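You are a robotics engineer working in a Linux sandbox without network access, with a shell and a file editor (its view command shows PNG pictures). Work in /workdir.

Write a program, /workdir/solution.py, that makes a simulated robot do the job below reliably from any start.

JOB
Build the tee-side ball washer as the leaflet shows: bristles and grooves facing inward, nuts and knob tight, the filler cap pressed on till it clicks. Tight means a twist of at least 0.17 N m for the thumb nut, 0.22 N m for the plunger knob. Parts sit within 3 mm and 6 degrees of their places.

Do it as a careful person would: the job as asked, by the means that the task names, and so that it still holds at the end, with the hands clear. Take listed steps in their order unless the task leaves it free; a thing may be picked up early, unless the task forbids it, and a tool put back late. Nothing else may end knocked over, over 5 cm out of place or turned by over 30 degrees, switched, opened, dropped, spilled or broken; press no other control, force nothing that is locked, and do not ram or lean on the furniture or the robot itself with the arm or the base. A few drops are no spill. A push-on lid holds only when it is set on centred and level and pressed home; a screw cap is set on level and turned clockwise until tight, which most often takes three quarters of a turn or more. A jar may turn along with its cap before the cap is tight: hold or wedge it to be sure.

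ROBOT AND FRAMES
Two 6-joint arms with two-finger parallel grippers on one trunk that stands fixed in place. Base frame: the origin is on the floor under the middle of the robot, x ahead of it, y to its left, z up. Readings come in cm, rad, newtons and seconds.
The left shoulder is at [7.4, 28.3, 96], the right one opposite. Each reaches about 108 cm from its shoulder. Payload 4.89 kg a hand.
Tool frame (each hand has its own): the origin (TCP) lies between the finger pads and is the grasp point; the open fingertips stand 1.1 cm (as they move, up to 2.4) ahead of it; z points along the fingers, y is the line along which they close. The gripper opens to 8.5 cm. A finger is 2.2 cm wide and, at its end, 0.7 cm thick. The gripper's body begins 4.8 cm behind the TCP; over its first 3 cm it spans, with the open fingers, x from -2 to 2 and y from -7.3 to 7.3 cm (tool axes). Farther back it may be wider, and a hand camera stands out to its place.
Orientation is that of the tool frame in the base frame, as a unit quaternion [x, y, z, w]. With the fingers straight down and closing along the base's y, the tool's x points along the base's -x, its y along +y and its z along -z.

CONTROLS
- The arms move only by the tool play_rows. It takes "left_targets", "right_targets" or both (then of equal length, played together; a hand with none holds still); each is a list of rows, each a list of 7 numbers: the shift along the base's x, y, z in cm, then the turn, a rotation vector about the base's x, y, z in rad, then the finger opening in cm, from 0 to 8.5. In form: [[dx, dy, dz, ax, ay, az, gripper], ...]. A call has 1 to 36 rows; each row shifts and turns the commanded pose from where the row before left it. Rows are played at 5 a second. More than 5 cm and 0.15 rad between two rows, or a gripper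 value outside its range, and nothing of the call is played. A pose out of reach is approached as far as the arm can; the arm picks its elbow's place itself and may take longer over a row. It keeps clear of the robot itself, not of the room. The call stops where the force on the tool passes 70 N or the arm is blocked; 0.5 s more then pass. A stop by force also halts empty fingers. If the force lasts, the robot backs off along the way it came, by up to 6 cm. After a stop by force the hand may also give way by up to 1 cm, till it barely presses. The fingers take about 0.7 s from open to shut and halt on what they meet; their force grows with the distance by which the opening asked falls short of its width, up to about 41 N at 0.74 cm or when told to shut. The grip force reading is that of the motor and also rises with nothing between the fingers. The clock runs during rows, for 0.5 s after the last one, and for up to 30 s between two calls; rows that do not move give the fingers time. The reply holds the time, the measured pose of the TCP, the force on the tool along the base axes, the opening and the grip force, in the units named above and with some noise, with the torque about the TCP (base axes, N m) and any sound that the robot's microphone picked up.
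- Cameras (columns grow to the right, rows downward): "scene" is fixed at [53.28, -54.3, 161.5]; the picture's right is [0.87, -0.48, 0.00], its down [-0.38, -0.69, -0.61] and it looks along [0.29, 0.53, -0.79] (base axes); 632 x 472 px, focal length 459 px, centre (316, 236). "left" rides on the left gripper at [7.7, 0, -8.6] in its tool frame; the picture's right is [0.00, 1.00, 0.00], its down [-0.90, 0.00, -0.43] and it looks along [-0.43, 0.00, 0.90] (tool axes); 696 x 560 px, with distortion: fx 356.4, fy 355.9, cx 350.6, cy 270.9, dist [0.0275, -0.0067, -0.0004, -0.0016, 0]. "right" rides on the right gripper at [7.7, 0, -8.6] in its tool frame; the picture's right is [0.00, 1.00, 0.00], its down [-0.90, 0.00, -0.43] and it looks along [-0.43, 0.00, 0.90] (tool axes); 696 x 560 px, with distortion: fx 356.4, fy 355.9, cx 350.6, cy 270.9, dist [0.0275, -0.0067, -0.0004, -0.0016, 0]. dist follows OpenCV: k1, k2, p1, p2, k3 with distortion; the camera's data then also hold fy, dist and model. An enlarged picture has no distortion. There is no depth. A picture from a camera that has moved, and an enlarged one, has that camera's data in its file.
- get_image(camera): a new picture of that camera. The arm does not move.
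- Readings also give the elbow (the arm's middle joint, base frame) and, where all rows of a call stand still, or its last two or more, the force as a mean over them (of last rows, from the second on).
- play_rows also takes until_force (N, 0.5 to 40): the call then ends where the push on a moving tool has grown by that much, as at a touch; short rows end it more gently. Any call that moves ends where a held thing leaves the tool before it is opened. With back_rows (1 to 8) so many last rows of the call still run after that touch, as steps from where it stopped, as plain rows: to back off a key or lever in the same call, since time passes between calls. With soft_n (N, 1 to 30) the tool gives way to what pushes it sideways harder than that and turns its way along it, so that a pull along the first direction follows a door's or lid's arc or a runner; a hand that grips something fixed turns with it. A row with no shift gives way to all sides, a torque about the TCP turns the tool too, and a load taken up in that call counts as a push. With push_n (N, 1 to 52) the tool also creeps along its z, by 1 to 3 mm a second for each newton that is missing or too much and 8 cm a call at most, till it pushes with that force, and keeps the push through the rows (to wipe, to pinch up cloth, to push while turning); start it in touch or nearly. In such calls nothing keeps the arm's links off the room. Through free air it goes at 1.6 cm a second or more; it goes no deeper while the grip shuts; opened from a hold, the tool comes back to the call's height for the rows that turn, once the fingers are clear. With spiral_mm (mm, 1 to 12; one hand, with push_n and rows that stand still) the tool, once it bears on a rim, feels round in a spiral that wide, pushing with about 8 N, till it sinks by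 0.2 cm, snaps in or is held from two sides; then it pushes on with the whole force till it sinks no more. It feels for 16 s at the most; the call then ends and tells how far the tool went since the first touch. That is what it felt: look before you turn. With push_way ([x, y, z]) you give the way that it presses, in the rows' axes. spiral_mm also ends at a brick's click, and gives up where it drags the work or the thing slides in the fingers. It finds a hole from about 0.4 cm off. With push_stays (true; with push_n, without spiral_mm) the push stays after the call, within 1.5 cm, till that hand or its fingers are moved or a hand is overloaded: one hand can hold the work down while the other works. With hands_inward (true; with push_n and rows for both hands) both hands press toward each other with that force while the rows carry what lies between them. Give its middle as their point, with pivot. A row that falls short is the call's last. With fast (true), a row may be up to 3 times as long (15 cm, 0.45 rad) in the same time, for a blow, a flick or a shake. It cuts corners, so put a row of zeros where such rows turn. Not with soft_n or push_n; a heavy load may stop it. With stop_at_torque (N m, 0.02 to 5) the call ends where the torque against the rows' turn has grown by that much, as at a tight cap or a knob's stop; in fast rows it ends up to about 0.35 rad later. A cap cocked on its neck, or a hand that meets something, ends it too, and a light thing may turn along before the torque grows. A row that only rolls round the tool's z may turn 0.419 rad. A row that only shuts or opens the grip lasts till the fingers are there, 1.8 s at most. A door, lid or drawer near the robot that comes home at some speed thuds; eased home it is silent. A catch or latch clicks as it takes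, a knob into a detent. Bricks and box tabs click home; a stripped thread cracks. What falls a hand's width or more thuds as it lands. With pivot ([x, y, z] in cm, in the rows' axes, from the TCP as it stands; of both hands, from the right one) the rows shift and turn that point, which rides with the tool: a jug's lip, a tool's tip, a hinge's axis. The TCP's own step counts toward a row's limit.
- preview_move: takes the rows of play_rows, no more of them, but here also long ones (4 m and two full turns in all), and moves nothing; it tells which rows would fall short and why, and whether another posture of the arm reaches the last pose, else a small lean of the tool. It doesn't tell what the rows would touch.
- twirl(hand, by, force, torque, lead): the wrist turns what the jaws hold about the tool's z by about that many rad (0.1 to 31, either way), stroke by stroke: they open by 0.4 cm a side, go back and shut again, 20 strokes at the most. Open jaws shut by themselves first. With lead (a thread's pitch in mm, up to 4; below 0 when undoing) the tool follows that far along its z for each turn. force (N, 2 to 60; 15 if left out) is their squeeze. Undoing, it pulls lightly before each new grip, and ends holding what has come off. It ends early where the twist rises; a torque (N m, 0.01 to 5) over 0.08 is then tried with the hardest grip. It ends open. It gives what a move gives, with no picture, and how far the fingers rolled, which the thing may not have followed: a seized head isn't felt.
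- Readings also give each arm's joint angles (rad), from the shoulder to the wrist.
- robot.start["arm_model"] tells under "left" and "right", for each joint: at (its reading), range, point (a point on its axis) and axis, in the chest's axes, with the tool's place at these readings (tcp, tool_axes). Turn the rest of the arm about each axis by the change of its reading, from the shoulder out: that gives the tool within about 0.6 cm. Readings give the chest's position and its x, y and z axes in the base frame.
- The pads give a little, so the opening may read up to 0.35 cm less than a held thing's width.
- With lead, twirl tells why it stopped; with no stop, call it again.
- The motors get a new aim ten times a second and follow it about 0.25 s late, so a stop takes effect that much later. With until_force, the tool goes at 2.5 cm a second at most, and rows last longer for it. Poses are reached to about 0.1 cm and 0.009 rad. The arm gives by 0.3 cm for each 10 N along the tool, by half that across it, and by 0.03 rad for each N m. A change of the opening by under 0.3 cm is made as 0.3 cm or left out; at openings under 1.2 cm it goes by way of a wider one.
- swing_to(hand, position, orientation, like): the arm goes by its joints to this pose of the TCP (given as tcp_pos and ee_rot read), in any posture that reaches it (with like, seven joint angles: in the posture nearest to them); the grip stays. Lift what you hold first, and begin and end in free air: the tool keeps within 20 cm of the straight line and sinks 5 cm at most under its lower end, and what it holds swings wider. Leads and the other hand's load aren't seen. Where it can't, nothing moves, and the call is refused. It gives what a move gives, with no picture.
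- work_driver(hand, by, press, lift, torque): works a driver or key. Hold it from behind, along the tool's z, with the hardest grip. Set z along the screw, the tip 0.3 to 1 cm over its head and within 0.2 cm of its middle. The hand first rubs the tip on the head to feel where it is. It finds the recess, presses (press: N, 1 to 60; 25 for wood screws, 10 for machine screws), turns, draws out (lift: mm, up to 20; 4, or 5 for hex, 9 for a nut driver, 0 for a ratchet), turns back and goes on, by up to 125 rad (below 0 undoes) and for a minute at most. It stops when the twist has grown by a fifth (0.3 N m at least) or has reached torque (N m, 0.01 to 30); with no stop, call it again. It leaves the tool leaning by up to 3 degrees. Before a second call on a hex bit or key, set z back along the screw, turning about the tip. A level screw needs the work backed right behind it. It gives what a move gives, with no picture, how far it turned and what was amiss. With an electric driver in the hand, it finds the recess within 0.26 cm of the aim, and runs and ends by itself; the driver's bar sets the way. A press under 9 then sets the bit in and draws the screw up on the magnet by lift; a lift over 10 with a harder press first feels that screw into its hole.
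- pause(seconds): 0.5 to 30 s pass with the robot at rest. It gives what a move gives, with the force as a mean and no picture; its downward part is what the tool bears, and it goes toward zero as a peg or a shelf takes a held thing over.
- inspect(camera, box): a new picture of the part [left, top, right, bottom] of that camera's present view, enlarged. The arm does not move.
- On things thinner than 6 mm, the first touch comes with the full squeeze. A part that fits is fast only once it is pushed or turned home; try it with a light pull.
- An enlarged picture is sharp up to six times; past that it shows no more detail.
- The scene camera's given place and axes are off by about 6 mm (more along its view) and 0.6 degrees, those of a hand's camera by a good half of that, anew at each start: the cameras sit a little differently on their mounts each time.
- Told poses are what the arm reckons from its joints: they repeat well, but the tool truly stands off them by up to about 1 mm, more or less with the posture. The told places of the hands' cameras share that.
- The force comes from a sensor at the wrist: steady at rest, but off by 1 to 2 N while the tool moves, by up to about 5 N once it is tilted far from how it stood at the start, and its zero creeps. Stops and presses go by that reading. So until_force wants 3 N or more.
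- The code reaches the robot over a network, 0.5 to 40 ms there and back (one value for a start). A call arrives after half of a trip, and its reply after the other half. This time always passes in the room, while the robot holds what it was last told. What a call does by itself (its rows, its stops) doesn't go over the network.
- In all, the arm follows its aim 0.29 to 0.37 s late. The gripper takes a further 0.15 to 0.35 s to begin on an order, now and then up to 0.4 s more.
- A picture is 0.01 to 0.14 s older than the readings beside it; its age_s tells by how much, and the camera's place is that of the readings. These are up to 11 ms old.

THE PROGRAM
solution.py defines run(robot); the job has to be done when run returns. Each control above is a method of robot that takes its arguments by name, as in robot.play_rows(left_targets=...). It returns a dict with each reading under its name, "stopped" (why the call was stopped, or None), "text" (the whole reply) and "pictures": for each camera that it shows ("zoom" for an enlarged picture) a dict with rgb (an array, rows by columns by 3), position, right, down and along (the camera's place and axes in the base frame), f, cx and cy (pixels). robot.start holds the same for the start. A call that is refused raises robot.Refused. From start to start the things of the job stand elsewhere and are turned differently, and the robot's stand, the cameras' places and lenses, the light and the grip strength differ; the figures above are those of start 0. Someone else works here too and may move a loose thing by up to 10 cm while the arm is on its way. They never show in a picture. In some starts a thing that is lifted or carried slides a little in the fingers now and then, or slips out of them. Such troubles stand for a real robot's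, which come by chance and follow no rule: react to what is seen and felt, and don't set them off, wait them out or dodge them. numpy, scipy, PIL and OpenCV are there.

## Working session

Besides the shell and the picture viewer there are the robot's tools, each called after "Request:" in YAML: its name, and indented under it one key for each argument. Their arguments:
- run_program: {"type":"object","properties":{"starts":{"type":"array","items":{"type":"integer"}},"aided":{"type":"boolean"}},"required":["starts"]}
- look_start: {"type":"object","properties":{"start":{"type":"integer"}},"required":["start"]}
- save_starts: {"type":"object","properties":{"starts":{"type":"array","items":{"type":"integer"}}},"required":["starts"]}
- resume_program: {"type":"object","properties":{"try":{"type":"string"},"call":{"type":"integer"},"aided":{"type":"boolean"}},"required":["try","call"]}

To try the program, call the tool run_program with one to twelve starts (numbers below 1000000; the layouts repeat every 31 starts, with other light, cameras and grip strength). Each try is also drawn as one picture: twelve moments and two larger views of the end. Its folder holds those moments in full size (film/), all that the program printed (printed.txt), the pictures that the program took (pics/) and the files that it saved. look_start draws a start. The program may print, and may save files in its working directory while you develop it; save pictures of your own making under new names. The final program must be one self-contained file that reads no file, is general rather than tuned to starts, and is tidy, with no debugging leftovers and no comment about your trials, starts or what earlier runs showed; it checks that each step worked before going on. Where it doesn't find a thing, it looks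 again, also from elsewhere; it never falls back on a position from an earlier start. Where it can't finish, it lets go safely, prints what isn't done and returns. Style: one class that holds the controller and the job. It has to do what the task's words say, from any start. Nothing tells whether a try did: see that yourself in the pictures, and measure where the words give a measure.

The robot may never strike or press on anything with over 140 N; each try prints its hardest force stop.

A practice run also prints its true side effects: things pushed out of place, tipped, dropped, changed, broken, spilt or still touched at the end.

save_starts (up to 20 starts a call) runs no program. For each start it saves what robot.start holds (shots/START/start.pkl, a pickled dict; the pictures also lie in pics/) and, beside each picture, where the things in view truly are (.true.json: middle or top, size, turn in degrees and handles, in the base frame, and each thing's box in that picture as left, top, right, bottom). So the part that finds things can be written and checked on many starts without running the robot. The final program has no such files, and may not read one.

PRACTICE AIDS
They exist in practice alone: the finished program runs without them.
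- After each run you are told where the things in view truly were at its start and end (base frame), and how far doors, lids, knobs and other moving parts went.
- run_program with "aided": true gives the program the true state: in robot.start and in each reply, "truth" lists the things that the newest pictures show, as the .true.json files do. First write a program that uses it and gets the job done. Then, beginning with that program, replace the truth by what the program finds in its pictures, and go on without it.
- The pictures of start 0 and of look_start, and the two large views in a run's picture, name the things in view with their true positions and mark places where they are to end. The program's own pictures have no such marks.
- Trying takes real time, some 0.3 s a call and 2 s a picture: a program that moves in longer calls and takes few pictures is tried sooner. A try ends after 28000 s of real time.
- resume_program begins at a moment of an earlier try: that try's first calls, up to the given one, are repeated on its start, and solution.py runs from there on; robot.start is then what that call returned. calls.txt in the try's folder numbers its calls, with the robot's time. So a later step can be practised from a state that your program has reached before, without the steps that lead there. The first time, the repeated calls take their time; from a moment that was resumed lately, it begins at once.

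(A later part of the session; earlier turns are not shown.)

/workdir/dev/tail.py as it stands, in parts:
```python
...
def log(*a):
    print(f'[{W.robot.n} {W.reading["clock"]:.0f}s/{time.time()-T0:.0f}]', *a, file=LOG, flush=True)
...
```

Request:
run_program:
  starts: [0,1,2,3,4,5,6,7,8,9]
  aided: true

```text
start 0: the program ran to its end; ended at 845 s after 536 calls; force stops 0; side effects: none; picture: runs/021_start0/film.png
truly, at the start (base frame, cm): washer tub middle [86.9, 20.0, 81.5], turned 177.0 degrees; brush strip middle [73.8, 47.2, 80.4], turned -91.0 degrees; brush strip middle [73.7, 42.2, 80.4], turned -91.0 degrees; brush strip middle [73.6, 37.2, 80.4], turned -91.0 degrees; brush strip middle [73.6, 32.2, 80.4], turned -91.0 degrees; guide rail middle [66.1, 48.3, 80.4], turned -91.0 degrees; guide rail middle [66.1, 43.8, 80.4], turned -91.0 degrees; ball paddle middle [65.9, 34.8, 82.8], turned -91.0 degrees; lid gasket middle [91.7, -8.9, 74.9], turned 9.0 degrees; washer cover middle [66.5, -2.6, 75.6], turned -31.0 degrees; splash bumper middle [87.6, -28.9, 75.4], turned -62.0 degrees; thumb nut middle [82.0, 4.8, 74.5], turned -100.0 degrees; thumb nut middle [96.2, -26.6, 74.5], turned -97.0 degrees; thumb nut middle [62.9, 17.8, 74.5], turned -54.0 degrees; thumb nut middle [71.1, -26.5, 75.5], turned -78.0 degrees; plunger knob middle [76.1, -37.0, 76.0], turned -62.0 degrees
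truly, at the end (base frame, cm): washer tub middle [72.1, 4.7, 81.5], turned 166.0 degrees; brush strip middle [74.0, 6.6, 81.2], turned -13.0 degrees; brush strip middle [71.3, 7.3, 81.2], turned -14.0 degrees; brush strip middle [72.8, 2.1, 81.2], turned 166.0 degrees; brush strip middle [70.2, 2.7, 81.2], turned 166.0 degrees; guide rail middle [75.4, 3.8, 81.2], turned -14.0 degrees; guide rail middle [68.8, 5.5, 81.2], turned 167.0 degrees; ball paddle middle [79.8, 29.6, 76.8], turned -57.0 degrees; lid gasket middle [91.7, -8.9, 74.9], turned 9.0 degrees; washer cover middle [91.3, 46.4, 75.6], turned -1.0 degrees; splash bumper middle [87.6, -28.9, 75.4], turned -62.0 degrees; thumb nut middle [78.4, -11.2, 74.5], turned -95.0 degrees; thumb nut middle [96.2, -26.6, 74.5], turned -97.0 degrees; thumb nut middle [62.9, 17.8, 74.5], turned -54.0 degrees; thumb nut middle [71.1, -26.5, 75.5], turned -78.0 degrees; plunger knob middle [76.1, -37.0, 76.0], turned -62.0 degrees
Trouble: the paddle does not go on
Trouble: the paddle does not sit well in the hand
Trouble: the paddle is not to be seen
Trouble: the paddle is not to be seen
Trouble: the paddle is not to be seen
Trouble: the paddle is not to be seen
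Trouble: the paddle is not to be seen
Trouble: the paddle is not to be seen
Giving up: the paddle is not to be seen. Not done: paddle, gasket, cover, thumb nut, thumb nut, thumb nut, thumb nut, filler cap, bumper, knob.

start 1: the program ran to its end; ended at 1929 s after 535 calls; force stops 0; side effects: none; picture: runs/021_start1/film.png
truly, at the start (base frame, cm): washer tub middle [71.4, 12.2, 81.5], turned 133.0 degrees; brush strip middle [78.9, 47.8, 80.4], turned -56.0 degrees; brush strip middle [81.6, 43.7, 80.4], turned -56.0 degrees; brush strip middle [84.4, 39.5, 80.4], turned -56.0 degrees; brush strip middle [87.2, 35.4, 80.4], turned -56.0 degrees; guide rail middle [71.9, 44.4, 80.4], turned -56.0 degrees; guide rail middle [74.4, 40.7, 80.4], turned -56.0 degrees; ball paddle middle [79.4, 33.2, 82.8], turned -56.0 degrees; lid gasket middle [84.1, -16.2, 75.3], turned -96.0 degrees; washer cover middle [66.2, -9.3, 75.6], turned -94.0 degrees; splash bumper middle [100.4, -30.9, 74.4], turned 101.0 degrees; thumb nut middle [70.0, -36.4, 74.5], turned 9.0 degrees; thumb nut middle [63.7, -19.2, 74.5], turned 0.0 degrees; thumb nut middle [76.2, -37.8, 74.5], turned 58.0 degrees; thumb nut middle [87.9, -26.3, 75.5], turned 177.0 degrees; plunger knob middle [88.6, -31.0, 77.0], turned 87.0 degrees
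truly, at the end (base frame, cm): washer tub middle [69.4, 5.8, 81.5], turned 146.0 degrees; brush strip middle [71.8, 7.0, 81.2], turned -34.0 degrees; brush strip middle [69.6, 8.5, 81.2], turned -34.0 degrees; brush strip middle [69.3, 3.1, 81.2], turned 146.0 degrees; brush strip middle [67.0, 4.7, 81.2], turned 146.0 degrees; guide rail middle [72.2, 4.0, 81.2], turned -35.0 degrees; guide rail middle [66.6, 7.8, 81.2], turned 146.0 degrees; ball paddle middle [69.3, 5.9, 83.6], turned -33.0 degrees; lid gasket middle [69.4, 5.8, 86.0], turned 146.0 degrees; washer cover middle [69.4, 5.8, 87.8], turned 146.0 degrees; splash bumper middle [69.3, 5.9, 89.9], turned -33.0 degrees; thumb nut middle [70.6, -0.3, 88.3], turned 78.0 degrees; thumb nut middle [76.5, 6.1, 88.3], turned 17.0 degrees; thumb nut middle [67.0, 12.5, 88.3], turned 82.0 degrees; thumb nut middle [63.3, 4.6, 88.3], turned 123.0 degrees; plunger knob middle [69.3, 5.9, 92.4], turned 106.0 degrees
The ball washer is built.

start 2: the program ran to its end; ended at 1729 s after 561 calls; force stops 0; side effects: none; picture: runs/021_start2/film.png
truly, at the start (base frame, cm): washer tub middle [88.1, 13.6, 81.5], turned 15.0 degrees; brush strip middle [79.0, 43.6, 80.4], turned -91.0 degrees; brush strip middle [78.9, 38.6, 80.4], turned -91.0 degrees; brush strip middle [78.8, 33.6, 80.4], turned -91.0 degrees; brush strip middle [78.7, 28.6, 80.4], turned -91.0 degrees; guide rail middle [71.4, 44.7, 80.4], turned -91.0 degrees; guide rail middle [71.3, 40.2, 80.4], turned -91.0 degrees; ball paddle middle [71.1, 31.2, 82.8], turned -91.0 degrees; lid gasket middle [95.7, -9.8, 75.4], turned -95.0 degrees; washer cover middle [74.8, -7.3, 75.6], turned -139.0 degrees; splash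 bumper middle [86.8, -23.9, 75.4], turned 164.0 degrees; thumb nut middle [73.4, 19.2, 74.5], turned 52.0 degrees; thumb nut middle [67.6, -38.4, 74.5], turned 29.0 degrees; thumb nut middle [71.0, -26.3, 75.5], turned 141.0 degrees; thumb nut middle [94.8, -30.5, 75.1], turned -127.0 degrees; plunger knob middle [101.7, 7.1, 76.0], turned 12.0 degrees
truly, at the end (base frame, cm): washer tub middle [75.6, 1.4, 81.5], turned -14.0 degrees; brush strip middle [73.7, -0.5, 81.2], turned 166.0 degrees; brush strip middle [76.3, -1.1, 81.2], turned 166.0 degrees; brush strip middle [74.8, 4.0, 81.2], turned -14.0 degrees; brush strip middle [77.5, 3.4, 81.2], turned -14.0 degrees; guide rail middle [72.3, 2.2, 81.2], turned 166.0 degrees; guide rail middle [78.9, 0.6, 81.2], turned -14.0 degrees; ball paddle middle [75.6, 1.4, 83.6], turned -12.0 degrees; lid gasket middle [75.6, 1.4, 86.0], turned -14.0 degrees; washer cover middle [75.6, 1.5, 87.8], turned -14.0 degrees; splash bumper middle [75.6, 1.4, 89.9], turned 166.0 degrees; thumb nut middle [69.0, -1.3, 88.3], turned 10.0 degrees; thumb nut middle [80.9, 4.7, 88.3], turned 84.0 degrees; thumb nut middle [72.3, 6.8, 88.3], turned 167.0 degrees; thumb nut middle [80.1, -4.0, 88.3], turned 157.0 degrees; plunger knob middle [75.6, 1.4, 92.4], turned 4.0 degrees
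Trouble: the right hand has no free way
Trouble: the thumb nut cannot be put in as it is held
The ball washer is built.

start 3: the program ran to its end; ended at 1606 s after 482 calls; force stops 0; side effects: none; picture: runs/021_start3/film.png
truly, at the start (base frame, cm): washer tub middle [73.6, 5.6, 81.5], turned 124.0 degrees; brush strip middle [89.9, 37.0, 80.4], turned -122.0 degrees; brush strip middle [87.3, 32.8, 80.4], turned -122.0 degrees; brush strip middle [84.6, 28.5, 80.4], turned -122.0 degrees; brush strip middle [82.0, 24.3, 80.4], turned -122.0 degrees; guide rail middle [83.9, 41.9, 80.4], turned -122.0 degrees; guide rail middle [81.6, 38.1, 80.4], turned -122.0 degrees; ball paddle middle [76.8, 30.5, 82.8], turned -122.0 degrees; lid gasket middle [94.4, -8.4, 74.9], turned 6.0 degrees; washer cover middle [70.5, -14.4, 75.6], turned -78.0 degrees; splash bumper middle [80.4, -46.2, 74.4], turned -116.0 degrees; thumb nut middle [80.4, -13.8, 74.5], turned -6.0 degrees; thumb nut middle [91.1, -45.8, 74.5], turned -116.0 degrees; thumb nut middle [73.7, -37.3, 75.5], turned -156.0 degrees; thumb nut middle [61.9, -27.9, 74.5], turned 106.0 degrees; plunger knob middle [65.8, -39.8, 76.0], turned 59.0 degrees
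truly, at the end (base frame, cm): washer tub middle [71.0, 5.4, 81.5], turned 120.0 degrees; brush strip middle [73.7, 5.4, 81.2], turned -60.0 degrees; brush strip middle [72.4, 7.7, 81.2], turned -60.0 degrees; brush strip middle [69.7, 3.0, 81.2], turned 118.0 degrees; brush strip middle [68.4, 5.4, 81.2], turned 120.0 degrees; guide rail middle [72.7, 2.5, 81.2], turned -61.0 degrees; guide rail middle [69.3, 8.3, 81.2], turned 120.0 degrees; ball paddle middle [71.0, 5.4, 83.6], turned 122.0 degrees; lid gasket middle [71.0, 5.4, 86.0], turned 120.0 degrees; washer cover middle [71.0, 5.4, 87.8], turned 120.0 degrees; splash bumper middle [70.9, 5.5, 89.9], turned 121.0 degrees; thumb nut middle [69.4, -0.6, 88.3], turned 5.0 degrees; thumb nut middle [71.8, 12.4, 88.3], turned -95.0 degrees; thumb nut middle [65.0, 7.0, 88.3], turned -138.0 degrees; thumb nut middle [77.5, 2.5, 88.3], turned 131.0 degrees; plunger knob middle [71.0, 5.4, 92.4], turned 81.0 degrees
The ball washer is built.

start 4: the program ran to its end; ended at 1693 s after 520 calls; force stops 0; side effects: none; picture: runs/021_start4/film.png
truly, at the start (base frame, cm): washer tub middle [85.0, 19.5, 81.5], turned 97.0 degrees; brush strip middle [84.4, 51.1, 80.4], turned -85.0 degrees; brush strip middle [84.9, 46.1, 80.4], turned -85.0 degrees; brush strip middle [85.3, 41.2, 80.4], turned -85.0 degrees; brush strip middle [85.8, 36.2, 80.4], turned -85.0 degrees; guide rail middle [76.7, 51.4, 80.4], turned -85.0 degrees; guide rail middle [77.1, 46.9, 80.4], turned -85.0 degrees; ball paddle middle [77.9, 37.9, 82.8], turned -85.0 degrees; lid gasket middle [92.5, -3.1, 74.9], turned 0.0 degrees; washer cover middle [68.6, 4.4, 75.6], turned -170.0 degrees; splash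 bumper middle [79.5, -7.4, 74.4], turned 178.0 degrees; thumb nut middle [71.5, -14.2, 75.5], turned 5.0 degrees; thumb nut middle [78.7, -33.5, 74.5], turned 4.0 degrees; thumb nut middle [71.9, 20.3, 74.5], turned -83.0 degrees; thumb nut middle [63.1, -31.9, 74.5], turned -118.0 degrees; plunger knob middle [88.6, -15.8, 77.0], turned -54.0 degrees
truly, at the end (base frame, cm): washer tub middle [68.9, 9.1, 81.5], turned 108.0 degrees; brush strip middle [71.5, 8.5, 81.2], turned -72.0 degrees; brush strip middle [70.6, 11.1, 81.2], turned -72.0 degrees; brush strip middle [67.1, 7.1, 81.2], turned 108.0 degrees; brush strip middle [66.2, 9.7, 81.2], turned 108.0 degrees; guide rail middle [69.9, 5.9, 81.2], turned -73.0 degrees; guide rail middle [67.8, 12.3, 81.2], turned 107.0 degrees; ball paddle middle [68.8, 9.2, 83.6], turned -70.0 degrees; lid gasket middle [68.8, 9.1, 86.0], turned 108.0 degrees; washer cover middle [68.8, 9.1, 87.8], turned 108.0 degrees; splash bumper middle [68.7, 9.2, 89.9], turned 108.0 degrees; thumb nut middle [63.3, 11.9, 88.3], turned -18.0 degrees; thumb nut middle [71.1, 15.8, 88.3], turned 23.0 degrees; thumb nut middle [66.0, 3.5, 88.3], turned -125.0 degrees; thumb nut middle [74.6, 4.9, 88.3], turned -107.0 degrees; plunger knob middle [68.8, 9.2, 92.4], turned -39.0 degrees
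The ball washer is built.

start 5: the program ran to its end; ended at 721 s after 447 calls; force stops 0; side effects: none; picture: runs/021_start5/film.png
truly, at the start (base frame, cm): washer tub middle [86.6, 8.2, 81.5], turned -23.0 degrees; brush strip middle [95.9, 37.1, 80.4], turned -103.0 degrees; brush strip middle [94.8, 32.2, 80.4], turned -103.0 degrees; brush strip middle [93.6, 27.4, 80.4], turned -103.0 degrees; brush strip middle [92.5, 22.5, 80.4], turned -103.0 degrees; guide rail middle [88.7, 39.8, 80.4], turned -103.0 degrees; guide rail middle [87.7, 35.5, 80.4], turned -103.0 degrees; ball paddle middle [85.6, 26.7, 82.8], turned -103.0 degrees; lid gasket middle [91.9, -8.5, 74.9], turned 5.0 degrees; washer cover middle [73.3, -11.2, 75.6], turned 97.0 degrees; splash bumper middle [68.2, -39.2, 75.2], turned 57.0 degrees; thumb nut middle [62.8, -20.3, 74.5], turned 17.0 degrees; thumb nut middle [74.5, -25.4, 75.5], turned 120.0 degrees; thumb nut middle [96.0, -42.7, 74.5], turned -153.0 degrees; thumb nut middle [89.7, -42.0, 74.5], turned -58.0 degrees; plunger knob middle [80.8, -43.9, 76.0], turned 35.0 degrees
truly, at the end (base frame, cm): washer tub middle [72.4, 4.0, 81.5], turned -43.0 degrees; brush strip middle [69.9, 3.2, 81.2], turned 137.0 degrees; brush strip middle [71.8, 1.4, 81.2], turned 138.0 degrees; brush strip middle [75.0, 4.7, 81.2], turned -43.0 degrees; guide rail middle [70.0, 6.3, 81.2], turned 138.0 degrees; guide rail middle [74.9, 1.7, 81.2], turned -42.0 degrees; ball paddle middle [72.4, 4.1, 83.6], turned -43.0 degrees; lid gasket middle [72.5, 4.1, 86.0], turned -44.0 degrees; washer cover middle [73.7, 49.5, 75.6], turned 95.0 degrees; splash bumper middle [68.2, -39.2, 75.2], turned 57.0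 degrees; thumb nut middle [62.8, -20.3, 74.5], turned 17.0 degrees; thumb nut middle [74.5, -25.4, 75.5], turned 120.0 degrees; thumb nut middle [96.0, -42.7, 74.5], turned -153.0 degrees; thumb nut middle [89.7, -42.0, 74.5], turned -58.0 degrees; plunger knob middle [80.8, -43.9, 76.0], turned 35.0 degrees; filler cap middle [96.0, -23.2, 74.6], turned -67.0 degrees
Trouble: the cover is not where it was
Trouble: the right hand fell short
Trouble: the gasket is not on its seat
Trouble: the gasket is not to be seen
Trouble: the gasket is not to be seen
Trouble: the gasket is not to be seen
Trouble: the gasket is not to be seen
Trouble: the gasket is not to be seen
Trouble: the gasket is not to be seen
Giving up: the gasket is not to be seen. Not done: gasket, cover, thumb nut, thumb nut, thumb nut, thumb nut, filler cap, bumper, knob.

start 6: the program ran to its end; ended at 1685 s after 523 calls; force stops 0; side effects: none; picture: runs/021_start6/film.png
truly, at the start (base frame, cm): washer tub middle [76.7, -2.2, 81.5], turned -11.0 degrees; brush strip middle [83.0, 28.3, 80.4], turned -92.0 degrees; brush strip middle [82.9, 23.3, 80.4], turned -92.0 degrees; brush strip middle [82.8, 18.3, 80.4], turned -92.0 degrees; brush strip middle [82.7, 13.3, 80.4], turned -92.0 degrees; guide rail middle [75.4, 29.5, 80.4], turned -92.0 degrees; guide rail middle [75.3, 25.0, 80.4], turned -92.0 degrees; ball paddle middle [75.1, 16.0, 82.8], turned -92.0 degrees; lid gasket middle [99.6, -22.7, 74.9], turned -99.0 degrees; washer cover middle [74.3, -24.3, 75.6], turned -41.0 degrees; splash bumper middle [89.0, -54.3, 75.0], turned -11.0 degrees; thumb nut middle [99.0, -49.1, 75.5], turned -94.0 degrees; thumb nut middle [67.4, -39.1, 74.5], turned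 -138.0 degrees; thumb nut middle [78.4, -48.5, 75.0], turned 110.0 degrees; thumb nut middle [71.6, -53.4, 74.5], turned -163.0 degrees; plunger knob middle [87.8, -24.9, 76.0], turned 57.0 degrees
truly, at the end (base frame, cm): washer tub middle [75.7, 1.1, 81.5], turned -6.0 degrees; brush strip middle [74.1, -1.1, 81.2], turned 174.0 degrees; brush strip middle [76.8, -1.3, 81.2], turned 174.0 degrees; brush strip middle [74.7, 3.6, 81.2], turned -6.0 degrees; brush strip middle [77.2, 3.3, 81.2], turned -6.0 degrees; guide rail middle [72.3, 1.4, 81.2], turned 174.0 degrees; guide rail middle [79.0, 0.8, 81.2], turned -7.0 degrees; ball paddle middle [75.6, 1.1, 83.6], turned -4.0 degrees; lid gasket middle [75.6, 1.2, 86.0], turned -6.0 degrees; washer cover middle [75.7, 1.2, 87.8], turned -6.0 degrees; splash bumper middle [75.6, 1.1, 89.9], turned -4.0 degrees; thumb nut middle [69.6, -2.4, 88.3], turned -80.0 degrees; thumb nut middle [80.9, -3.7, 88.3], turned 40.0 degrees; thumb nut middle [71.8, 6.0, 88.3], turned 115.0 degrees; thumb nut middle [80.6, 5.0, 88.3], turned 154.0 degrees; plunger knob middle [75.6, 1.1, 92.4], turned 71.0 degrees
Trouble: stopped in row 3 (right hand): the held thing left the tool; the commanded pose is now the measured one
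The ball washer is built.

start 7: the program ran to its end; ended at 2417 s after 1174 calls; force stops 0; side effects: none; picture: runs/021_start7/film.png
truly, at the start (base frame, cm): washer tub middle [73.7, 13.2, 81.5], turned 78.0 degrees; brush strip middle [88.8, 46.7, 80.4], turned -114.0 degrees; brush strip middle [86.7, 42.2, 80.4], turned -114.0 degrees; brush strip middle [84.7, 37.6, 80.4], turned -114.0 degrees; brush strip middle [82.6, 33.1, 80.4], turned -114.0 degrees; guide rail middle [82.2, 50.8, 80.4], turned -114.0 degrees; guide rail middle [80.4, 46.7, 80.4], turned -114.0 degrees; ball paddle middle [76.6, 38.5, 82.8], turned -114.0 degrees; lid gasket middle [90.0, 16.1, 74.2], turned -100.0 degrees; washer cover middle [65.6, -3.9, 75.6], turned -172.0 degrees; splash bumper middle [69.3, -15.2, 75.4], turned -21.0 degrees; thumb nut middle [84.0, -34.8, 74.5], turned -98.0 degrees; thumb nut middle [93.0, -13.0, 75.0], turned -30.0 degrees; thumb nut middle [99.0, -24.2, 74.5], turned 101.0 degrees; thumb nut middle [80.5, -19.0, 75.5], turned -39.0 degrees; plunger knob middle [70.7, -34.0, 76.0], turned -61.0 degrees
truly, at the end (base frame, cm): washer tub middle [69.4, 8.0, 81.5], turned 106.0 degrees; brush strip middle [72.0, 7.3, 81.2], turned -74.0 degrees; brush strip middle [71.2, 10.0, 81.2], turned -74.0 degrees; brush strip middle [67.5, 6.0, 81.2], turned 106.0 degrees; brush strip middle [66.8, 8.6, 81.2], turned 106.0 degrees; ball paddle middle [69.2, 8.0, 83.6], turned 106.0 degrees; lid gasket middle [69.3, 8.0, 86.0], turned 106.0 degrees; washer cover middle [69.2, 8.0, 87.8], turned 106.0 degrees; splash bumper middle [69.3, -15.2, 75.4], turned -21.0 degrees; thumb nut middle [75.0, 3.7, 88.3],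 turned -94.0 degrees; thumb nut middle [89.6, -33.5, 75.1], turned -95.0 degrees; thumb nut middle [66.4, 2.5, 88.3], turned 83.0 degrees; thumb nut middle [63.9, 11.0, 88.3], turned -16.0 degrees; plunger knob middle [70.7, -34.0, 76.0], turned -61.0 degrees; filler cap middle [95.4, -7.3, 74.6], turned 103.0 degrees
Trouble: no grip is found for the thumb nut
Trouble: no grip is found for the thumb nut
Trouble: no grip is found for the thumb nut
Trouble: no grip is found for the thumb nut
Trouble: no grip is found for the thumb nut
Trouble: no grip is found for the thumb nut
Trouble: no grip is found for the thumb nut
Trouble: no grip is found for the thumb nut
Giving up: no grip is found for the thumb nut. Not done: thumb nut, filler cap, bumper, knob.

start 8: the program ran to its end; ended at 1681 s after 539 calls; force stops 0; side effects: none; picture: runs/021_start8/film.png
truly, at the start (base frame, cm): washer tub middle [84.6, -8.2, 81.5], turned 89.0 degrees; brush strip middle [91.0, 24.8, 80.4], turned -83.0 degrees; brush strip middle [91.6, 19.9, 80.4], turned -83.0 degrees; brush strip middle [92.2, 14.9, 80.4], turned -83.0 degrees; brush strip middle [92.7, 9.9, 80.4], turned -83.0 degrees; guide rail middle [83.3, 24.9, 80.4], turned -83.0 degrees; guide rail middle [83.8, 20.5, 80.4], turned -83.0 degrees; ball paddle middle [84.8, 11.5, 82.8], turned -83.0 degrees; lid gasket middle [80.7, -25.3, 74.9], turned -11.0 degrees; washer cover middle [67.1, 0.2, 75.6], turned 2.0 degrees; splash bumper middle [91.2, -47.8, 75.4], turned 113.0 degrees; thumb nut middle [68.4, -11.7, 74.5], turned 111.0 degrees; thumb nut middle [63.4, -9.5, 74.5], turned 127.0 degrees; thumb nut middle [64.5, -54.6, 74.5], turned -52.0 degrees; thumb nut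 middle [97.4, -39.5, 74.5], turned 156.0 degrees; plunger knob middle [83.1, -41.8, 77.0], turned 64.0 degrees
truly, at the end (base frame, cm): washer tub middle [70.6, -4.9, 81.5], turned 89.0 degrees; brush strip middle [72.9, -6.2, 81.2], turned -91.0 degrees; brush strip middle [72.9, -3.5, 81.2], turned -91.0 degrees; brush strip middle [68.3, -6.3, 81.2], turned 89.0 degrees; brush strip middle [68.3, -3.5, 81.2], turned 89.0 degrees; guide rail middle [70.6, -8.3, 81.2], turned -90.0 degrees; guide rail middle [70.6, -1.5, 81.2], turned 89.0 degrees; ball paddle middle [70.6, -5.0, 83.6], turned -89.0 degrees; lid gasket middle [70.5, -4.9, 86.0], turned 90.0 degrees; washer cover middle [70.6, -4.9, 87.8], turned 90.0 degrees; splash bumper middle [70.6, -4.9, 89.9], turned -91.0 degrees; thumb nut middle [74.9, 0.8, 88.3], turned 81.0 degrees; thumb nut middle [66.1, -9.2, 88.3], turned 123.0 degrees; thumb nut middle [66.2, -0.4, 88.3], turned -3.0 degrees; thumb nut middle [74.7, -10.6, 88.3], turned -160.0 degrees; plunger knob middle [70.6, -5.0, 92.4], turned 63.0 degrees
The ball washer is built.

start 9: the program ran to its end; ended at 2011 s after 580 calls; force stops 0; side effects: none; picture: runs/021_start9/film.png
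truly, at the start (base frame, cm): washer tub middle [72.2, 19.3, 81.5], turned -87.0 degrees; brush strip middle [77.5, 48.8, 80.4], turned -84.0 degrees; brush strip middle [78.0, 43.9, 80.4], turned -84.0 degrees; brush strip middle [78.5, 38.9, 80.4], turned -84.0 degrees; brush strip middle [79.0, 33.9, 80.4], turned -84.0 degrees; guide rail middle [69.8, 49.1, 80.4], turned -84.0 degrees; guide rail middle [70.2, 44.6, 80.4], turned -84.0 degrees; ball paddle middle [71.1, 35.6, 82.8], turned -84.0 degrees; lid gasket middle [95.5, 20.8, 74.2], turned 96.0 degrees; washer cover middle [70.2, -0.8, 75.6], turned -92.0 degrees; splash bumper middle [88.2, -33.0, 74.4], turned -153.0 degrees; thumb nut middle [79.4, -10.1, 74.5], turned 155.0 degrees; thumb nut middle [64.0, -34.0, 74.5], turned 132.0 degrees; thumb nut middle [66.0, -17.3, 75.5], turned 127.0 degrees; thumb nut middle [61.3, -9.4, 74.5], turned 131.0 degrees; plunger knob middle [71.8, -34.9, 76.0], turned -150.0 degrees
truly, at the end (base frame, cm): washer tub middle [67.3, 10.9, 81.5], turned -62.0 degrees; brush strip middle [64.6, 11.0, 81.2], turned 118.0 degrees; brush strip middle [66.0, 8.6, 81.2], turned 118.0 degrees; brush strip middle [68.7, 13.2, 81.2], turned -62.0 degrees; brush strip middle [70.0, 10.8, 81.2], turned -62.0 degrees; guide rail middle [65.7, 13.9, 81.2], turned 118.0 degrees; guide rail middle [69.0, 7.9, 81.2], turned -62.0 degrees; ball paddle middle [67.4, 10.8, 83.6], turned -60.0 degrees; lid gasket middle [67.4, 10.9, 86.0], turned -61.0 degrees; washer cover middle [67.4, 10.9, 87.8], turned -62.0 degrees; splash bumper middle [67.4, 10.8, 89.9], turned -61.0 degrees; thumb nut middle [69.1, 16.8, 88.3], turned -177.0 degrees; thumb nut middle [60.9, 13.9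, 88.3], turned 167.0 degrees; thumb nut middle [73.3, 9.1, 88.3], turned 99.0 degrees; thumb nut middle [66.4, 3.9, 88.3], turned 129.0 degrees; plunger knob middle [67.3, 10.8, 92.4], turned 154.0 degrees
The ball washer is built.
```

```bash
cd /workdir; cat > dev/sum.py <<'E'
import sys,re,glob
for d in sorted(sum([glob.glob(a) for a in sys.argv[1:]],[])):
    out=[];cur=None
    for l in open(d+'/log.txt'):
        m=re.match(r'\[(\d+) (\d+)s/(\d+)\]\s+(.*)',l)
        if not m: continue
        n,t,rt,s=m.groups()
        if s.startswith('STEP'):
            cur=[s[5:8],0,'',0,0]; out.append(cur)
        elif s.startswith('TROUBLE'): out.append(f'!{n}'); 
        elif cur:
            if 'until_force=5' in s and 'TOUCH' in s: cur[1]+=1
            if s.startswith('gauge'): cur[2]=s.split()[2]
            if s.startswith('took'): cur[3]+=1
            if s.startswith('> twirl'): cur[4]+=1
    print(d[5:],f'{t}s/{rt}',' '.join(c if isinstance(c,str) else c[0]+(f'x{c[3]}' if c[3]>1 else '')+(f'p{c[1]}' if c[1] else '')+(f't{c[4]}' if c[4] else '')+(f'({c[2]})' if c[2] and abs(float(c[2]))>0.12 else '') for c in out)[:420])
E
python dev/sum.py 'runs/021*'; grep -n "STEP paddle" -A48 runs/021_start0/log.txt | head -52 | cut -c1-200
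```

```text
021_start0 834s/938 str str str str rai rai padp21 !310 pad !320 pad !367 pad !404 pad !436 pad !468 pad !500 pad
021_start1 1922s/2866 str str(0.13) str str rai rai pad gas covp3 nutp1t3 nutp1t3 nutp1t5 nutp1t4 capp4 bumx2 knop1t3
021_start2 1722s/2336 str str str str rai rai pad gas cov nutp1t3 nutp1t3 nutp1t3 nut !387 nut !397 nutp1t3 cap(0.15) bum knox2p1t3
021_start3 1599s/2267 str str str str rai rai pad gas cov nutp1t3 nutp1t3 nutp1t3 nutp1t3 cap bum knop1t3
021_start4 1686s/2317 str str str str rai rai(0.18) pad gas cov nutp1t3(0.13) nutp1t3 nutp5t3(0.15) nutp1t3 cap bum knop1t3
021_start5 711s/748 !40 str(-0.20) str(-0.21) str str rai rai pad gas(0.19) !239 gas !250 gas !283 gas !315 gas !347 gas !379 gas !411 gas
021_start6 1678s/2347 str str str str rai(-0.16) rai pad(-0.21) gas cov nutp1t3 nutp1t3 nutp1t3 nut !343 nutx3p1t3 capx2p1 bum knop1t3(-0.18)
021_start7 2410s/2604 str str(0.20) str str rai(0.19) rai pad gas(0.15) cov nutp1t3(0.17) nutp1t3 nutx2p5t3 nutx6 !484 nutx6 !585 nutx6 !687 nutx6 !786 nutx6 !884 nutx6 !979 nutx6 !1077 nutx6
021_start8 1674s/2250 str str(0.13) str str rai rai(0.21) pad gas cov nutp1t3(0.18) nutp1t3(0.16) nutp1t3(0.15) nutp1t3 capx2 bum knop1t3
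021_start9 2004s/2907 str str str(0.15) str rai rai(0.14) pad gas cov(0.13) nutp4t3 nutp1t3 nutp1t5 nutp1t3 capx2(0.13) bum knox6p1t3
134:[192 356s/338] STEP paddle
135-[192 356s/338]   picks paddle left tool [65.99 34.76 88.95] yaw 89.3 tilt 180.0 w 1.0 op 3.0 cost 0.3 then {'seat': '[72.07  4.7  75.4 ] yaw -13.4 tilt 0.0', 'height': 0.0, 'cost': 0.03} 0.0s
136-[194 362s/342]    fit paddle 194 [65.93 34.76 74.6 ] y-90.5 f1.00 n80 d [-0.06  0.    0.  ] [ 0.  -0.1  0.2]
137-[200 371s/349]   took paddle [65.88, 34.81, 94.0] F [0.3, 0.2, -1.1] T [-0.06, 0.08, 0.01] op 0.74 gf 40.6 
138-[200 371s/349] SAVED fetched
139-[201 371s/349]    fit paddle 201 [65.86 34.99 79.66] y-90.4 f0.74 n50 d [0.03 0.21 0.  ] [ 1.  -0.2 -0.1]
140-[201 371s/350]   in_hand [ 0.088  0.036 14.983] [  0.4  -0.2 -57.3] op 0.74
141-[201 371s/350]    load TRUE-EST [ 0.03 -0.13 -1.67] yaw -91.0 tilt 0 (est -90.3 0.6)
142-[203 376s/355]    fit paddle 203 [71.84  4.8  90.51] y-13.9 f0.73 n55 d [-0.23  0.07  0.01] [ 0.5  1.6 -0. ]
143-[203 376s/355]   in_hand [ 1.84   0.296 14.682] [ -8.   -1.5 -56.7] op 0.74
144-[203 376s/355]    load TRUE-EST [ 0.64 -0.18 -1.88] yaw -14.0 tilt 1 (est -13.6 8.7)
145-[204 376s/356]    fit tub 204 [71.97  4.68 73.98] y166.7 f0.88 n249 d [-0.1  -0.03 -0.02] [-0.   0.2  0.1]
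146-[209 383s/364]    > rows l until_force=5 [71.81, 4.87, 102.88] F [-0.9, 0.4, 2.2] T [-0.09, -0.13, -0.02] op 0.74 gf 40.0 stopped in row 5  TOUCH 
147-[214 389s/372]    > rows l until_force=5 [71.55, 4.88, 102.84] F [0.9, 0.5, 2.3] T [-0.11, 0.05, 0.0] op 0.74 gf 40.8 stopped in row 5  TOUCH 
148-[219 394s/381]    > rows l until_force=5 [71.95, 4.75, 102.9] F [-2.0, 1.6, 3.1] T [0.02, 0.13, 0.03] op 0.74 gf 40.5 stopped in row 5  TOUCH 
149-[224 400s/389]    > rows l until_force=5 [71.84, 4.94, 102.87] F [-0.4, 0.6, 4.1] T [-0.14, 0.06, -0.04] op 0.74 gf 40.9 stopped in row 5  TOUCH 
150-[229 405s/397]    > rows l until_force=5 [71.83, 4.73, 102.87] F [-0.2, 0.8, 3.8] T [-0.12, -0.1, 0.01] op 0.74 gf 40.8 stopped in row 5  TOUCH 
151-[234 411s/406]    > rows l until_force=5 [71.49, 4.78, 102.8] F [-0.5, 1.4, 3.3] T [0.02, 0.11, 0.01] op 0.74 gf 40.7 stopped in row 5  TOUCH 
152-[239 416s/414]    > rows l until_force=5 [71.62, 5.02, 102.83] F [0.0, 0.4, 2.6] T [-0.17, -0.01, -0.02] op 0.74 gf 41.1 stopped in row 5  TOUCH 
153-[244 422s/422]    > rows l until_force=5 [71.92, 4.66, 102.88] F [-1.8, 1.4, 3.8] T [0.11, 0.09, 0.04] op 0.74 gf 40.9 stopped in row 4  TOUCH 
154-[249 427s/431]    > rows l until_force=5 [71.89, 4.97, 102.87] F [-1.0, -0.5, 3.2] T [-0.02, 0.03, 0.01] op 0.74 gf 40.9 stopped in row 5  TOUCH 
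155-[254 433s/439]    > rows l until_force=5 [71.63, 4.9, 102.82] F [-1.4, 1.0, 1.4] T [-0.05, 0.1, 0.02] op 0.74 gf 40.9 stopped in row 5  TOUCH 
156-[259 439s/448]    > rows l until_force=5 [71.75, 4.58, 102.87] F [-1.5, 2.3, 4.2] T [0.21, 0.21, 0.04] op 0.74 gf 40.7 stopped in row 6  TOUCH 
157-[264 444s/456]    > rows l until_force=5 [71.89, 4.97, 102.84] F [-1.0, 0.6, 3.8] T [-0.16, 0.07, -0.03] op 0.74 gf 40.5 stopped in row 5  TOUCH 
158-[269 450s/464]    > rows l until_force=5 [71.97, 4.74, 102.88] F [-2.3, 1.0, 4.1] T [-0.05, 0.19, -0.01] op 0.74 gf 40.3 stopped in row 5  TOUCH 
159-[274 455s/473]    > rows l until_force=5 [71.62, 4.77, 102.8] F [-0.3, 1.4, 1.0] T [-0.03, 0.17, 0.0] op 0.74 gf 41.2 stopped in row 5  TOUCH 
160-[279 461s/481]    > rows l until_force=5 [71.69, 4.97, 102.82] F [-0.8, 0.3, 1.9] T [-0.05, 0.17, 0.0] op 0.74 gf 40.4 stopped in row 5  TOUCH 
161-[284 466s/490]    > rows l until_force=5 [71.64, 4.71, 102.83] F [-0.1, 1.6, 1.7] T [0.18, -0.14, 0.08] op 0.74 gf 41.5 stopped in row 5  TOUCH 
162-[289 472s/501]    > rows l until_force=5 [71.71, 5.1, 102.85] F [-0.1, 0.0, 2.6] T [-0.08, -0.08, 0.0] op 0.74 gf 40.4 stopped in row 4  TOUCH 
163-[294 477s/511]    > rows l until_force=5 [71.98, 4.54, 102.9] F [-1.7, 2.5, 4.7] T [0.08, 0.2, 0.01] op 0.74 gf 41.2 stopped in row 5  TOUCH 
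164-[299 483s/519]    > rows l until_force=5 [71.91, 5.14, 102.87] F [-0.5, 0.0, 3.6] T [-0.13, 0.07, -0.01] op 0.74 gf 40.9 stopped in row 5  TOUCH 
165-[304 489s/528]    > rows l until_force=5 [71.92, 4.68, 102.88] F [-1.6, 2.6, 5.5] T [0.12, 0.15, 0.03] op 0.74 gf 41.1 stopped in row 5  TOUCH 
166-[309 494s/537]    > rows l until_force=5 [71.93, 4.97, 102.87] F [-1.0, 0.4, 3.0] T [-0.16, 0.02, -0.01] op 0.74 gf 41.0 stopped in row 5  TOUCH 
167-[310 495s/538]    EXC in put_on RuntimeError('the paddle does not go on')
168-[310 495s/538]    EXC in fit_part RuntimeError('the paddle does not go on')
169-[310 495s/538] TROUBLE RuntimeError('the paddle does not go on') @ slip_on < put_on < fit_part
170-[310 495s/538] SAVED trouble
171-[314 501s/545]    > rows l [67.61, 28.99, 116.81] F [0.5, 0.3, 0.2] T [-0.05, 0.08, 0.01] op 0.0 gf 32.7 heard: thud | stopped in row 8 (left hand): the held thing left the tool; the commanded pos
172-[319 503s/552] stock 3.6s [315, 316, 318, 319] tub [72.   4.7 81.6] 167/0; block [70.  39.7 76. ] -91/0; cover [90.9 46.5 75.6] -1/1; gasket [91.8 -8.8 74.8] 9/6; knob [ 76. -37.  76.] -1/2; bumpe
173:[319 503s/552] STEP paddle
174-[320 503s/555]    fit paddle 320 [ 65.97   9.23 106.18] y0.1 f0.53 n43 d [-0.04  0.04  0.01] [ 0.   0.3 -0.1]
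175-[320 503s/556]    EXC in measure_load RuntimeError('the paddle does not sit well in the hand')
176-[320 503s/556]    EXC in measure_load RuntimeError('the paddle does not sit well in the hand')
177-[320 503s/556]    EXC in put_on RuntimeError('the paddle does not sit well in the hand')
178-[320 503s/556]    EXC in fit_part RuntimeError('the paddle does not sit well in the hand')
179-[320 503s/556] TROUBLE RuntimeError('the paddle does not sit well in the hand') @ measure_load < line_up < put_on < fit_part
180-[320 503s/556] SAVED trouble
181-[328 515s/567] stock 3.8s [324, 325, 327, 328] tub [72.   4.7 81.6] 167/0; block [70.  39.7 76. ] -91/0; cover [91.1 46.6 75.5] -1/1; gasket [91.8 -8.8 74.9] 9/6; paddle [79.4 30.2 74.5] 132/90; k
182:[328 515s/567] STEP paddle
183-[333 527s/576]    recognise paddle [331, 333] None 1.0s
184-[339 534s/587] stock 4.0s [335, 336, 338, 339] tub [72.   4.7 81.6] 167/0; block [70.  39.7 76. ] -91/0; cover [90.9 46.6 75.6] -1/1; gasket [91.8 -8.8 74.8] 9/6; paddle [83.2 33.6 74.5] 132/90; k
185-[344 547s/596]    recognise paddle [342, 344] None 0.8s
```

```bash
cd /workdir; L(){ awk -v a=$2 -v b=$3 '{n=substr($1,2)+0} n>=a&&n<=b' runs/$1/log.txt | grep -v "SAVED\|EXC in" | cut -c1-${4:-190}; }; echo "== 2"; L 021_start2 378 412; echo "== 5"; L 021_start5 25 42;  L 021_start5 222 252; echo == 6; L 021_start6 335 375
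```

```text
== 2
[381 1117s/1380]    recognise nut [379, 381] [ 94.35 -30.34  74.91] yaw 75.8 tilt 63.0 found 0.86 n 149 cr 1.00 ev 0.57 ov 0.66 0.8s
[381 1117s/1380]   picks nut None 0.2s
[381 1117s/1381]   picks nut right tool [ 94.9  -30.48  77.49] yaw -15.0 tilt 180.0 w 2.28 op 4.279999999999999 cost 9.5 then {'rest': '[ 68.8 -14.4  74. ] yaw 46.8 tilt 0.0', 'lift': 0.48, 
[383 1126s/1387]    fit nut 383 [ 94.36 -30.35  74.91] y75.7 f0.84 n64 d [ 0.01 -0.02  0.  ] [ 0.1  0.2 -0.1]
[386 1132s/1391]   took nut [94.91, -30.46, 80.01] F [0.4, -0.3, -1.4] T [0.03, 0.06, -0.02] op 2.27 gf 29.6 
[387 1132s/1392]    fit nut 387 [ 94.37 -30.3   77.41] y76.1 f0.91 n44 d [ 0.  0. -0.] [-0.  -0.   0.2]
[387 1132s/1392]   in_hand [-0.566 -0.003  2.604] [ 51.1  -0.2 -25.9] op 2.27
[387 1132s/1392]    load TRUE-EST [-0.03  0.02 -0.05] yaw -127.0 tilt 62 (est 76.1 63.2)
[387 1132s/1393] TROUBLE RuntimeError('the right hand has no free way') @ route < go < travel < set_down < bring_near < fetch < put_on < fit_part
[396 1144s/1408] stock 1.5s [392, 393, 395, 396] tub [75.6  1.5 81.6] -14/0; block [75.2 36.2 76. ] -91/0; knob [101.7   7.3  76.2] -1/1; bumper [ 86.9 -23.7  75.5] 164/2; cap [ 84.3 -41.   
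[396 1144s/1408] STEP nut
[397 1144s/1409]    fit nut 397 [ 66.87 -50.95 118.45] y-89.3 f0.91 n43 d [-0.01  0.02 -0.  ] [-0.   0.   0.2]
[397 1144s/1409]   in_hand [-0.553  0.021  2.604] [ 51.1  -0.1 -25.9] op 2.27
[397 1144s/1409]    load TRUE-EST [ 0.04  0.05 -0.03] yaw 73.0 tilt 69 (est -89.3 69.8)
[397 1144s/1409] TROUBLE RuntimeError('the thumb nut cannot be put in as it is held') @ plan < line_up < put_on < fit_part
[406 1155s/1421] stock 1.5s [402, 403, 405, 406] tub [75.6  1.5 81.6] -14/0; block [75.2 36.2 76. ] -91/0; knob [101.7   7.3  76.1] -0/0; bumper [ 86.9 -23.7  75.5] 164/1; cap [ 84.3 -41.   
[411 1171s/1435] STEP nut
== 5
[28 54s/55] calibrate left [86.6   8.24 74.  ] yaw -23.4 tilt 0.0 found 0.91 n 1374 cr 0.79 ev 2.09 ov 0.00 [ 0.218 -0.287 -0.486] [2.519 4.013 0.636]
[32 60s/75] stock 3.8s [2, 3, 5, 6] tub [86.6  8.2 81.5] -23/0; block [90.6 30.7 76. ] -103/0; cover [ 73.3 -11.2  75.6] 97/0; gasket [91.4 -8.5 75.1] 5/1; knob [ 80.8 -43.9  76.2] -0/3; bum
[32 60s/75] stand [86.602  8.237] -> [70.5  4.5] ['cover'] cost 5.3 0.0s
[37 73s/86]    recognise cover [35, 37] [ 73.24 -11.24  74.07] yaw 97.2 tilt 0.3 found 0.93 n 421 cr 0.95 ev 1.96 ov 0.84 1.0s
[37 73s/88]   picks cover left tool [ 73.25 -11.24  77.3 ] yaw -172.8 tilt 180.0 w 7.58 op 8.5 cost 5.7 then {'rest': '[73.6 48.  74. ] yaw 97.2 tilt 0.0', 'lift': 0.0, 'cost': 3.87} 1.0s
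[40 83s/94]    fit cover 40 [ 73.17 -11.29  74.  ] y96.3 f0.06 n195 d [-0.08 -0.05  0.  ] [ 0.   0.3 -0.9]
[40 83s/94] TROUBLE RuntimeError('the cover is not where it was') @ take < bring_near < bring_tub_near
[223 415s/394]    fit gasket 223 [91.85 -8.45 74.81] y5.3 f0.91 n130 d [-0.    0.   -0.01] [-0.2 -0.1 -0. ]
[226 421s/398]   took gasket [88.95, -4.17, 79.97] F [0.1, 0.8, -0.8] T [-0.07, 0.02, -0.04] op 1.8 gf 35.1 
[227 421s/399]    fit gasket 227 [91.85 -8.45 77.3 ] y5.3 f0.92 n112 d [-0.03  0.02  0.02] [-0.2 -0.2 -0.1]
[227 421s/399]   in_hand [-2.076 -4.544  2.98 ] [-14.    0.2 -55.5] op 1.8
[227 421s/399]    load TRUE-EST [ 0.03 -0.05 -0.1 ] yaw 5.0 tilt 6 (est 5.3 6.0)
[229 425s/405]    fit gasket 229 [75.54  1.02 93.13] y-40.4 f0.91 n110 d [-0.02  0.02 -0.01] [ 0.1  0.1 -0. ]
[229 425s/405]   in_hand [-2.072 -4.568  3.008] [-14.3   0.  -55.5] op 1.8
[229 425s/405]    load TRUE-EST [ 0.06 -0.01 -0.13] yaw -41.0 tilt 0 (est -40.4 0.6)
[230 425s/406]    fit tub 230 [72.07  3.87 73.99] y-40.3 f0.99 n142 d [-0.02 -0.08 -0.01] [-0. -0.  0.]
[238 438s/419]    fit tub 238 [72.06  3.91 74.  ] y-40.2 f0.93 n137 d [-0.01  0.03 -0.  ] [-0.   0.   0.1]
[238 438s/419]    fit gasket 238 [72.08  3.89 85.95] y-40.5 f0.83 n109 d [ 0.01 -0.02  0.15] [ 0.3  0.2 -0.3]
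[238 438s/419]    fit gasket 238 [72.08  3.89 85.95] y-40.5 f0.83 n109 d [ 0.01 -0.02 -0.25] [ 0.3  0.2 -0.3]
[238 438s/420]    fit gasket 238 [72.02  3.88 86.23] y-40.8 f0.69 n108 d [-0.04 -0.03 -0.37] [-1.7  0.5 -0.6]
[238 438s/420]    fit gasket 238 [72.04  3.88 86.78] y-40.0 f0.42 n110 d [-0.02 -0.03 -0.22] [-1.6  1.   0.3]
[238 438s/420]    fit gasket 238 [72.06  3.89 87.2 ] y-40.6 f0.40 n112 d [-0.01 -0.02 -0.2 ] [-1.4 -0.2 -0.4]
[238 438s/420]    fit gasket 238 [72.05  3.93 87.79] y-40.5 f0.38 n114 d [-0.02  0.01 -0.01] [-0.7 -1.1 -0.3]
[238 438s/420]    fit gasket 238 [72.02  3.94 88.38] y-40.6 f0.45 n114 d [-0.05  0.03  0.18] [-0.5 -0.8 -0.3]
[238 438s/420]    fit gasket 238 [72.02  3.95 88.47] y-40.5 f0.42 n115 d [-0.04  0.03 -0.13] [ 0.1  0.  -0.3]
[238 438s/420]    fit gasket 238 [72.05  3.94 89.03] y-39.4 f0.26 n114 d [-0.01  0.03  0.03] [-0.1 -0.9  0.9]
[238 438s/420]    fit gasket 238 [72.14  3.89 85.8 ] y-40.5 f0.99 n68 d [ 0.07 -0.02  0.  ] [-0.  -0.  -0.3]
[238 438s/420]   gauge gasket 0.19 TRUE-EST [ 0.06  0.01 -0.  ] yaw -41.0 tilt 0 (est -40.5 0.0)
[239 441s/424] TROUBLE RuntimeError('the right hand fell short') @ go < travel < stand_over < press < press_home < fit_part
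[247 450s/442] stock 2.2s [243, 244, 246, 247] tub [72.1  3.9 81.6] -40/0; block [90.6 30.7 76. ] -103/0; cover [73.5 49.6 75.8] 95/0; knob [ 80.8 -43.9  76.2] 1/2; bumper [ 68.2 -39.3  75.2
[247 450s/442] STEP gasket
[250 457s/447]    fit tub 250 [72.26  3.8  73.99] y-40.7 f0.57 n127 d [ 0.19 -0.11 -0.01] [ 0.   0.  -0.5]
[250 457s/447]    fit gasket 250 [72.29  3.82 85.95] y-40.1 f0.40 n104 d [0.02 0.03 0.15] [ 2.8 -0.5  0.6]
[250 457s/447]    fit gasket 250 [72.24  3.83 86.12] y-40.8 f0.42 n120 d [-0.03  0.04 -0.08] [ 3.2  0.5 -0.1]
[250 457s/447]    fit gasket 250 [72.27  3.82 86.65] y-42.3 f0.36 n108 d [0.   0.04 0.05] [-0.8 -0.4 -1.6]
[250 457s/447]    fit gasket 250 [72.26  3.76 87.01] y-40.8 f0.34 n116 d [-0.   -0.03  0.01] [-1.6 -0.4 -0. ]
[250 457s/447]    fit gasket 250 [72.24  3.8  87.3 ] y-40.6 f0.30 n122 d [-0.02  0.01 -0.1 ] [-0.7 -1.6  0.1]
[250 457s/447]    fit gasket 250 [72.23  3.81 87.79] y-41.3 f0.27 n122 d [-0.04  0.02 -0.01] [ 1.   0.7 -0.6]
[250 457s/447]    fit gasket 250 [72.27  3.79 88.29] y-40.7 f0.26 n120 d [-0.   -0.    0.09] [-1.2 -2.6  0. ]
[250 457s/447]    fit gasket 250 [72.25  3.79 88.55] y-41.1 f0.25 n121 d [-0.01  0.   -0.05] [ 0.7 -0.  -0.4]
[250 457s/447]    fit gasket 250 [72.27  3.81 89.08] y-40.4 f0.24 n119 d [0.   0.02 0.08] [0.2 0.  0.3]
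[250 457s/447] TROUBLE RuntimeError('the gasket is not on its seat') @ gauge < press_home < fit_part
== 6
[338 1047s/1375]    recognise nut [336, 338] [ 67.28 -39.11  74.07] yaw 74.5 tilt 4.9 found 0.84 n 126 cr 0.67 ev 0.40 ov 0.81 0.7s
[338 1047s/1376]   picks nut right tool [ 67.33 -39.11  76.78] yaw 149.4 tilt 180.0 w 2.28 op 4.279999999999999 cost 1.2 then {'seat': '[80.93 -3.73 87.8 ] yaw 128.7 tilt 0.0', 'height': 0.0
[340 1050s/1379]    fit nut 340 [ 67.42 -39.1   74.  ] y74.6 f0.91 n64 d [0.09 0.01 0.  ] [-0.   0.   0.2]
[343 1056s/1384]    > rows r [67.45, -39.11, 79.31] F [1.4, -0.1, -1.3] T [0.02, 0.2, 0.05] op 0.0 gf 17.6 stopped in row 3 (right hand): the held thing left the tool; the commanded pose is 
[343 1056s/1384] TROUBLE RuntimeError('stopped in row 3 (right hand): the held thing left the tool; the commanded pose is now the measured one') @ move < take < fetch < put_on < fit_part
[351 1064s/1392] stock 1.4s [347, 348, 350, 351] tub [75.7  1.1 81.6] -6/0; block [79.2 20.9 76. ] -91/0; knob [ 87.9 -24.9  75.8] 1/1; bumper [ 89.  -54.6  75. ] 168/11; cap [102.5 -41.   7
[351 1064s/1392] STEP nut
[356 1075s/1400]    recognise nut [354, 356] [ 66.41 -42.69  75.11] yaw -1.7 tilt 179.6 found 0.81 n 166 cr 0.96 ev 0.60 ov 0.71 0.9s
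[356 1075s/1401]   picks nut None 0.6s
[356 1075s/1403]   picks nut right tool [ 65.37 -42.65  76.51] yaw 178.3 tilt 132.0 w 2.28 op 4.279999999999999 cost 14.2 then {'rest': '[ 69.34 -16.02  75.14] yaw -1.7 tilt 90.0', 'lift': 0
[358 1083s/1408]    fit nut 358 [ 66.47 -42.68  75.09] y-1.6 f0.89 n74 d [0.06 0.01 0.01] [0.3 0.  0.2]
[361 1089s/1412]   took nut [65.45, -42.64, 78.97] F [2.9, 1.7, -2.4] T [-0.16, 0.08, -0.11] op 2.27 gf 22.3 
[362 1089s/1412]    fit nut 362 [ 66.5  -42.65  77.55] y-1.4 f0.93 n58 d [0.01 0.01 0.01] [-0.2  0.1  0.2]
[362 1089s/1412]   in_hand [0.355 0.015 1.726] [42.7 -0.2 38.2] op 2.27
[362 1089s/1412]    load TRUE-EST [ 0.    0.05 -0.01] yaw 131.0 tilt 180 (est -1.4 179.9)
[370 1105s/1426]    recognise nut [368, 370] [ 69.36 -15.71  75.02] yaw 87.3 tilt 90.0 found 0.87 n 155 cr 0.88 ev 0.60 ov 0.65 0.5s
[370 1105s/1426]   picks nut None 0.4s
[370 1105s/1427]   picks nut right tool [ 67.64 -15.63  76.87] yaw 177.3 tilt 148.0 w 2.28 op 4.279999999999999 cost 5.4 then {'rest': '[ 68.8 -16.   74. ] yaw 57.3 tilt 0.0', 'lift': 0.57, 
[372 1110s/1430]    fit nut 372 [ 69.24 -15.75  75.14] y87.2 f0.83 n64 d [-0.11 -0.03 -0.01] [-0.  -0.2 -0.1]
```

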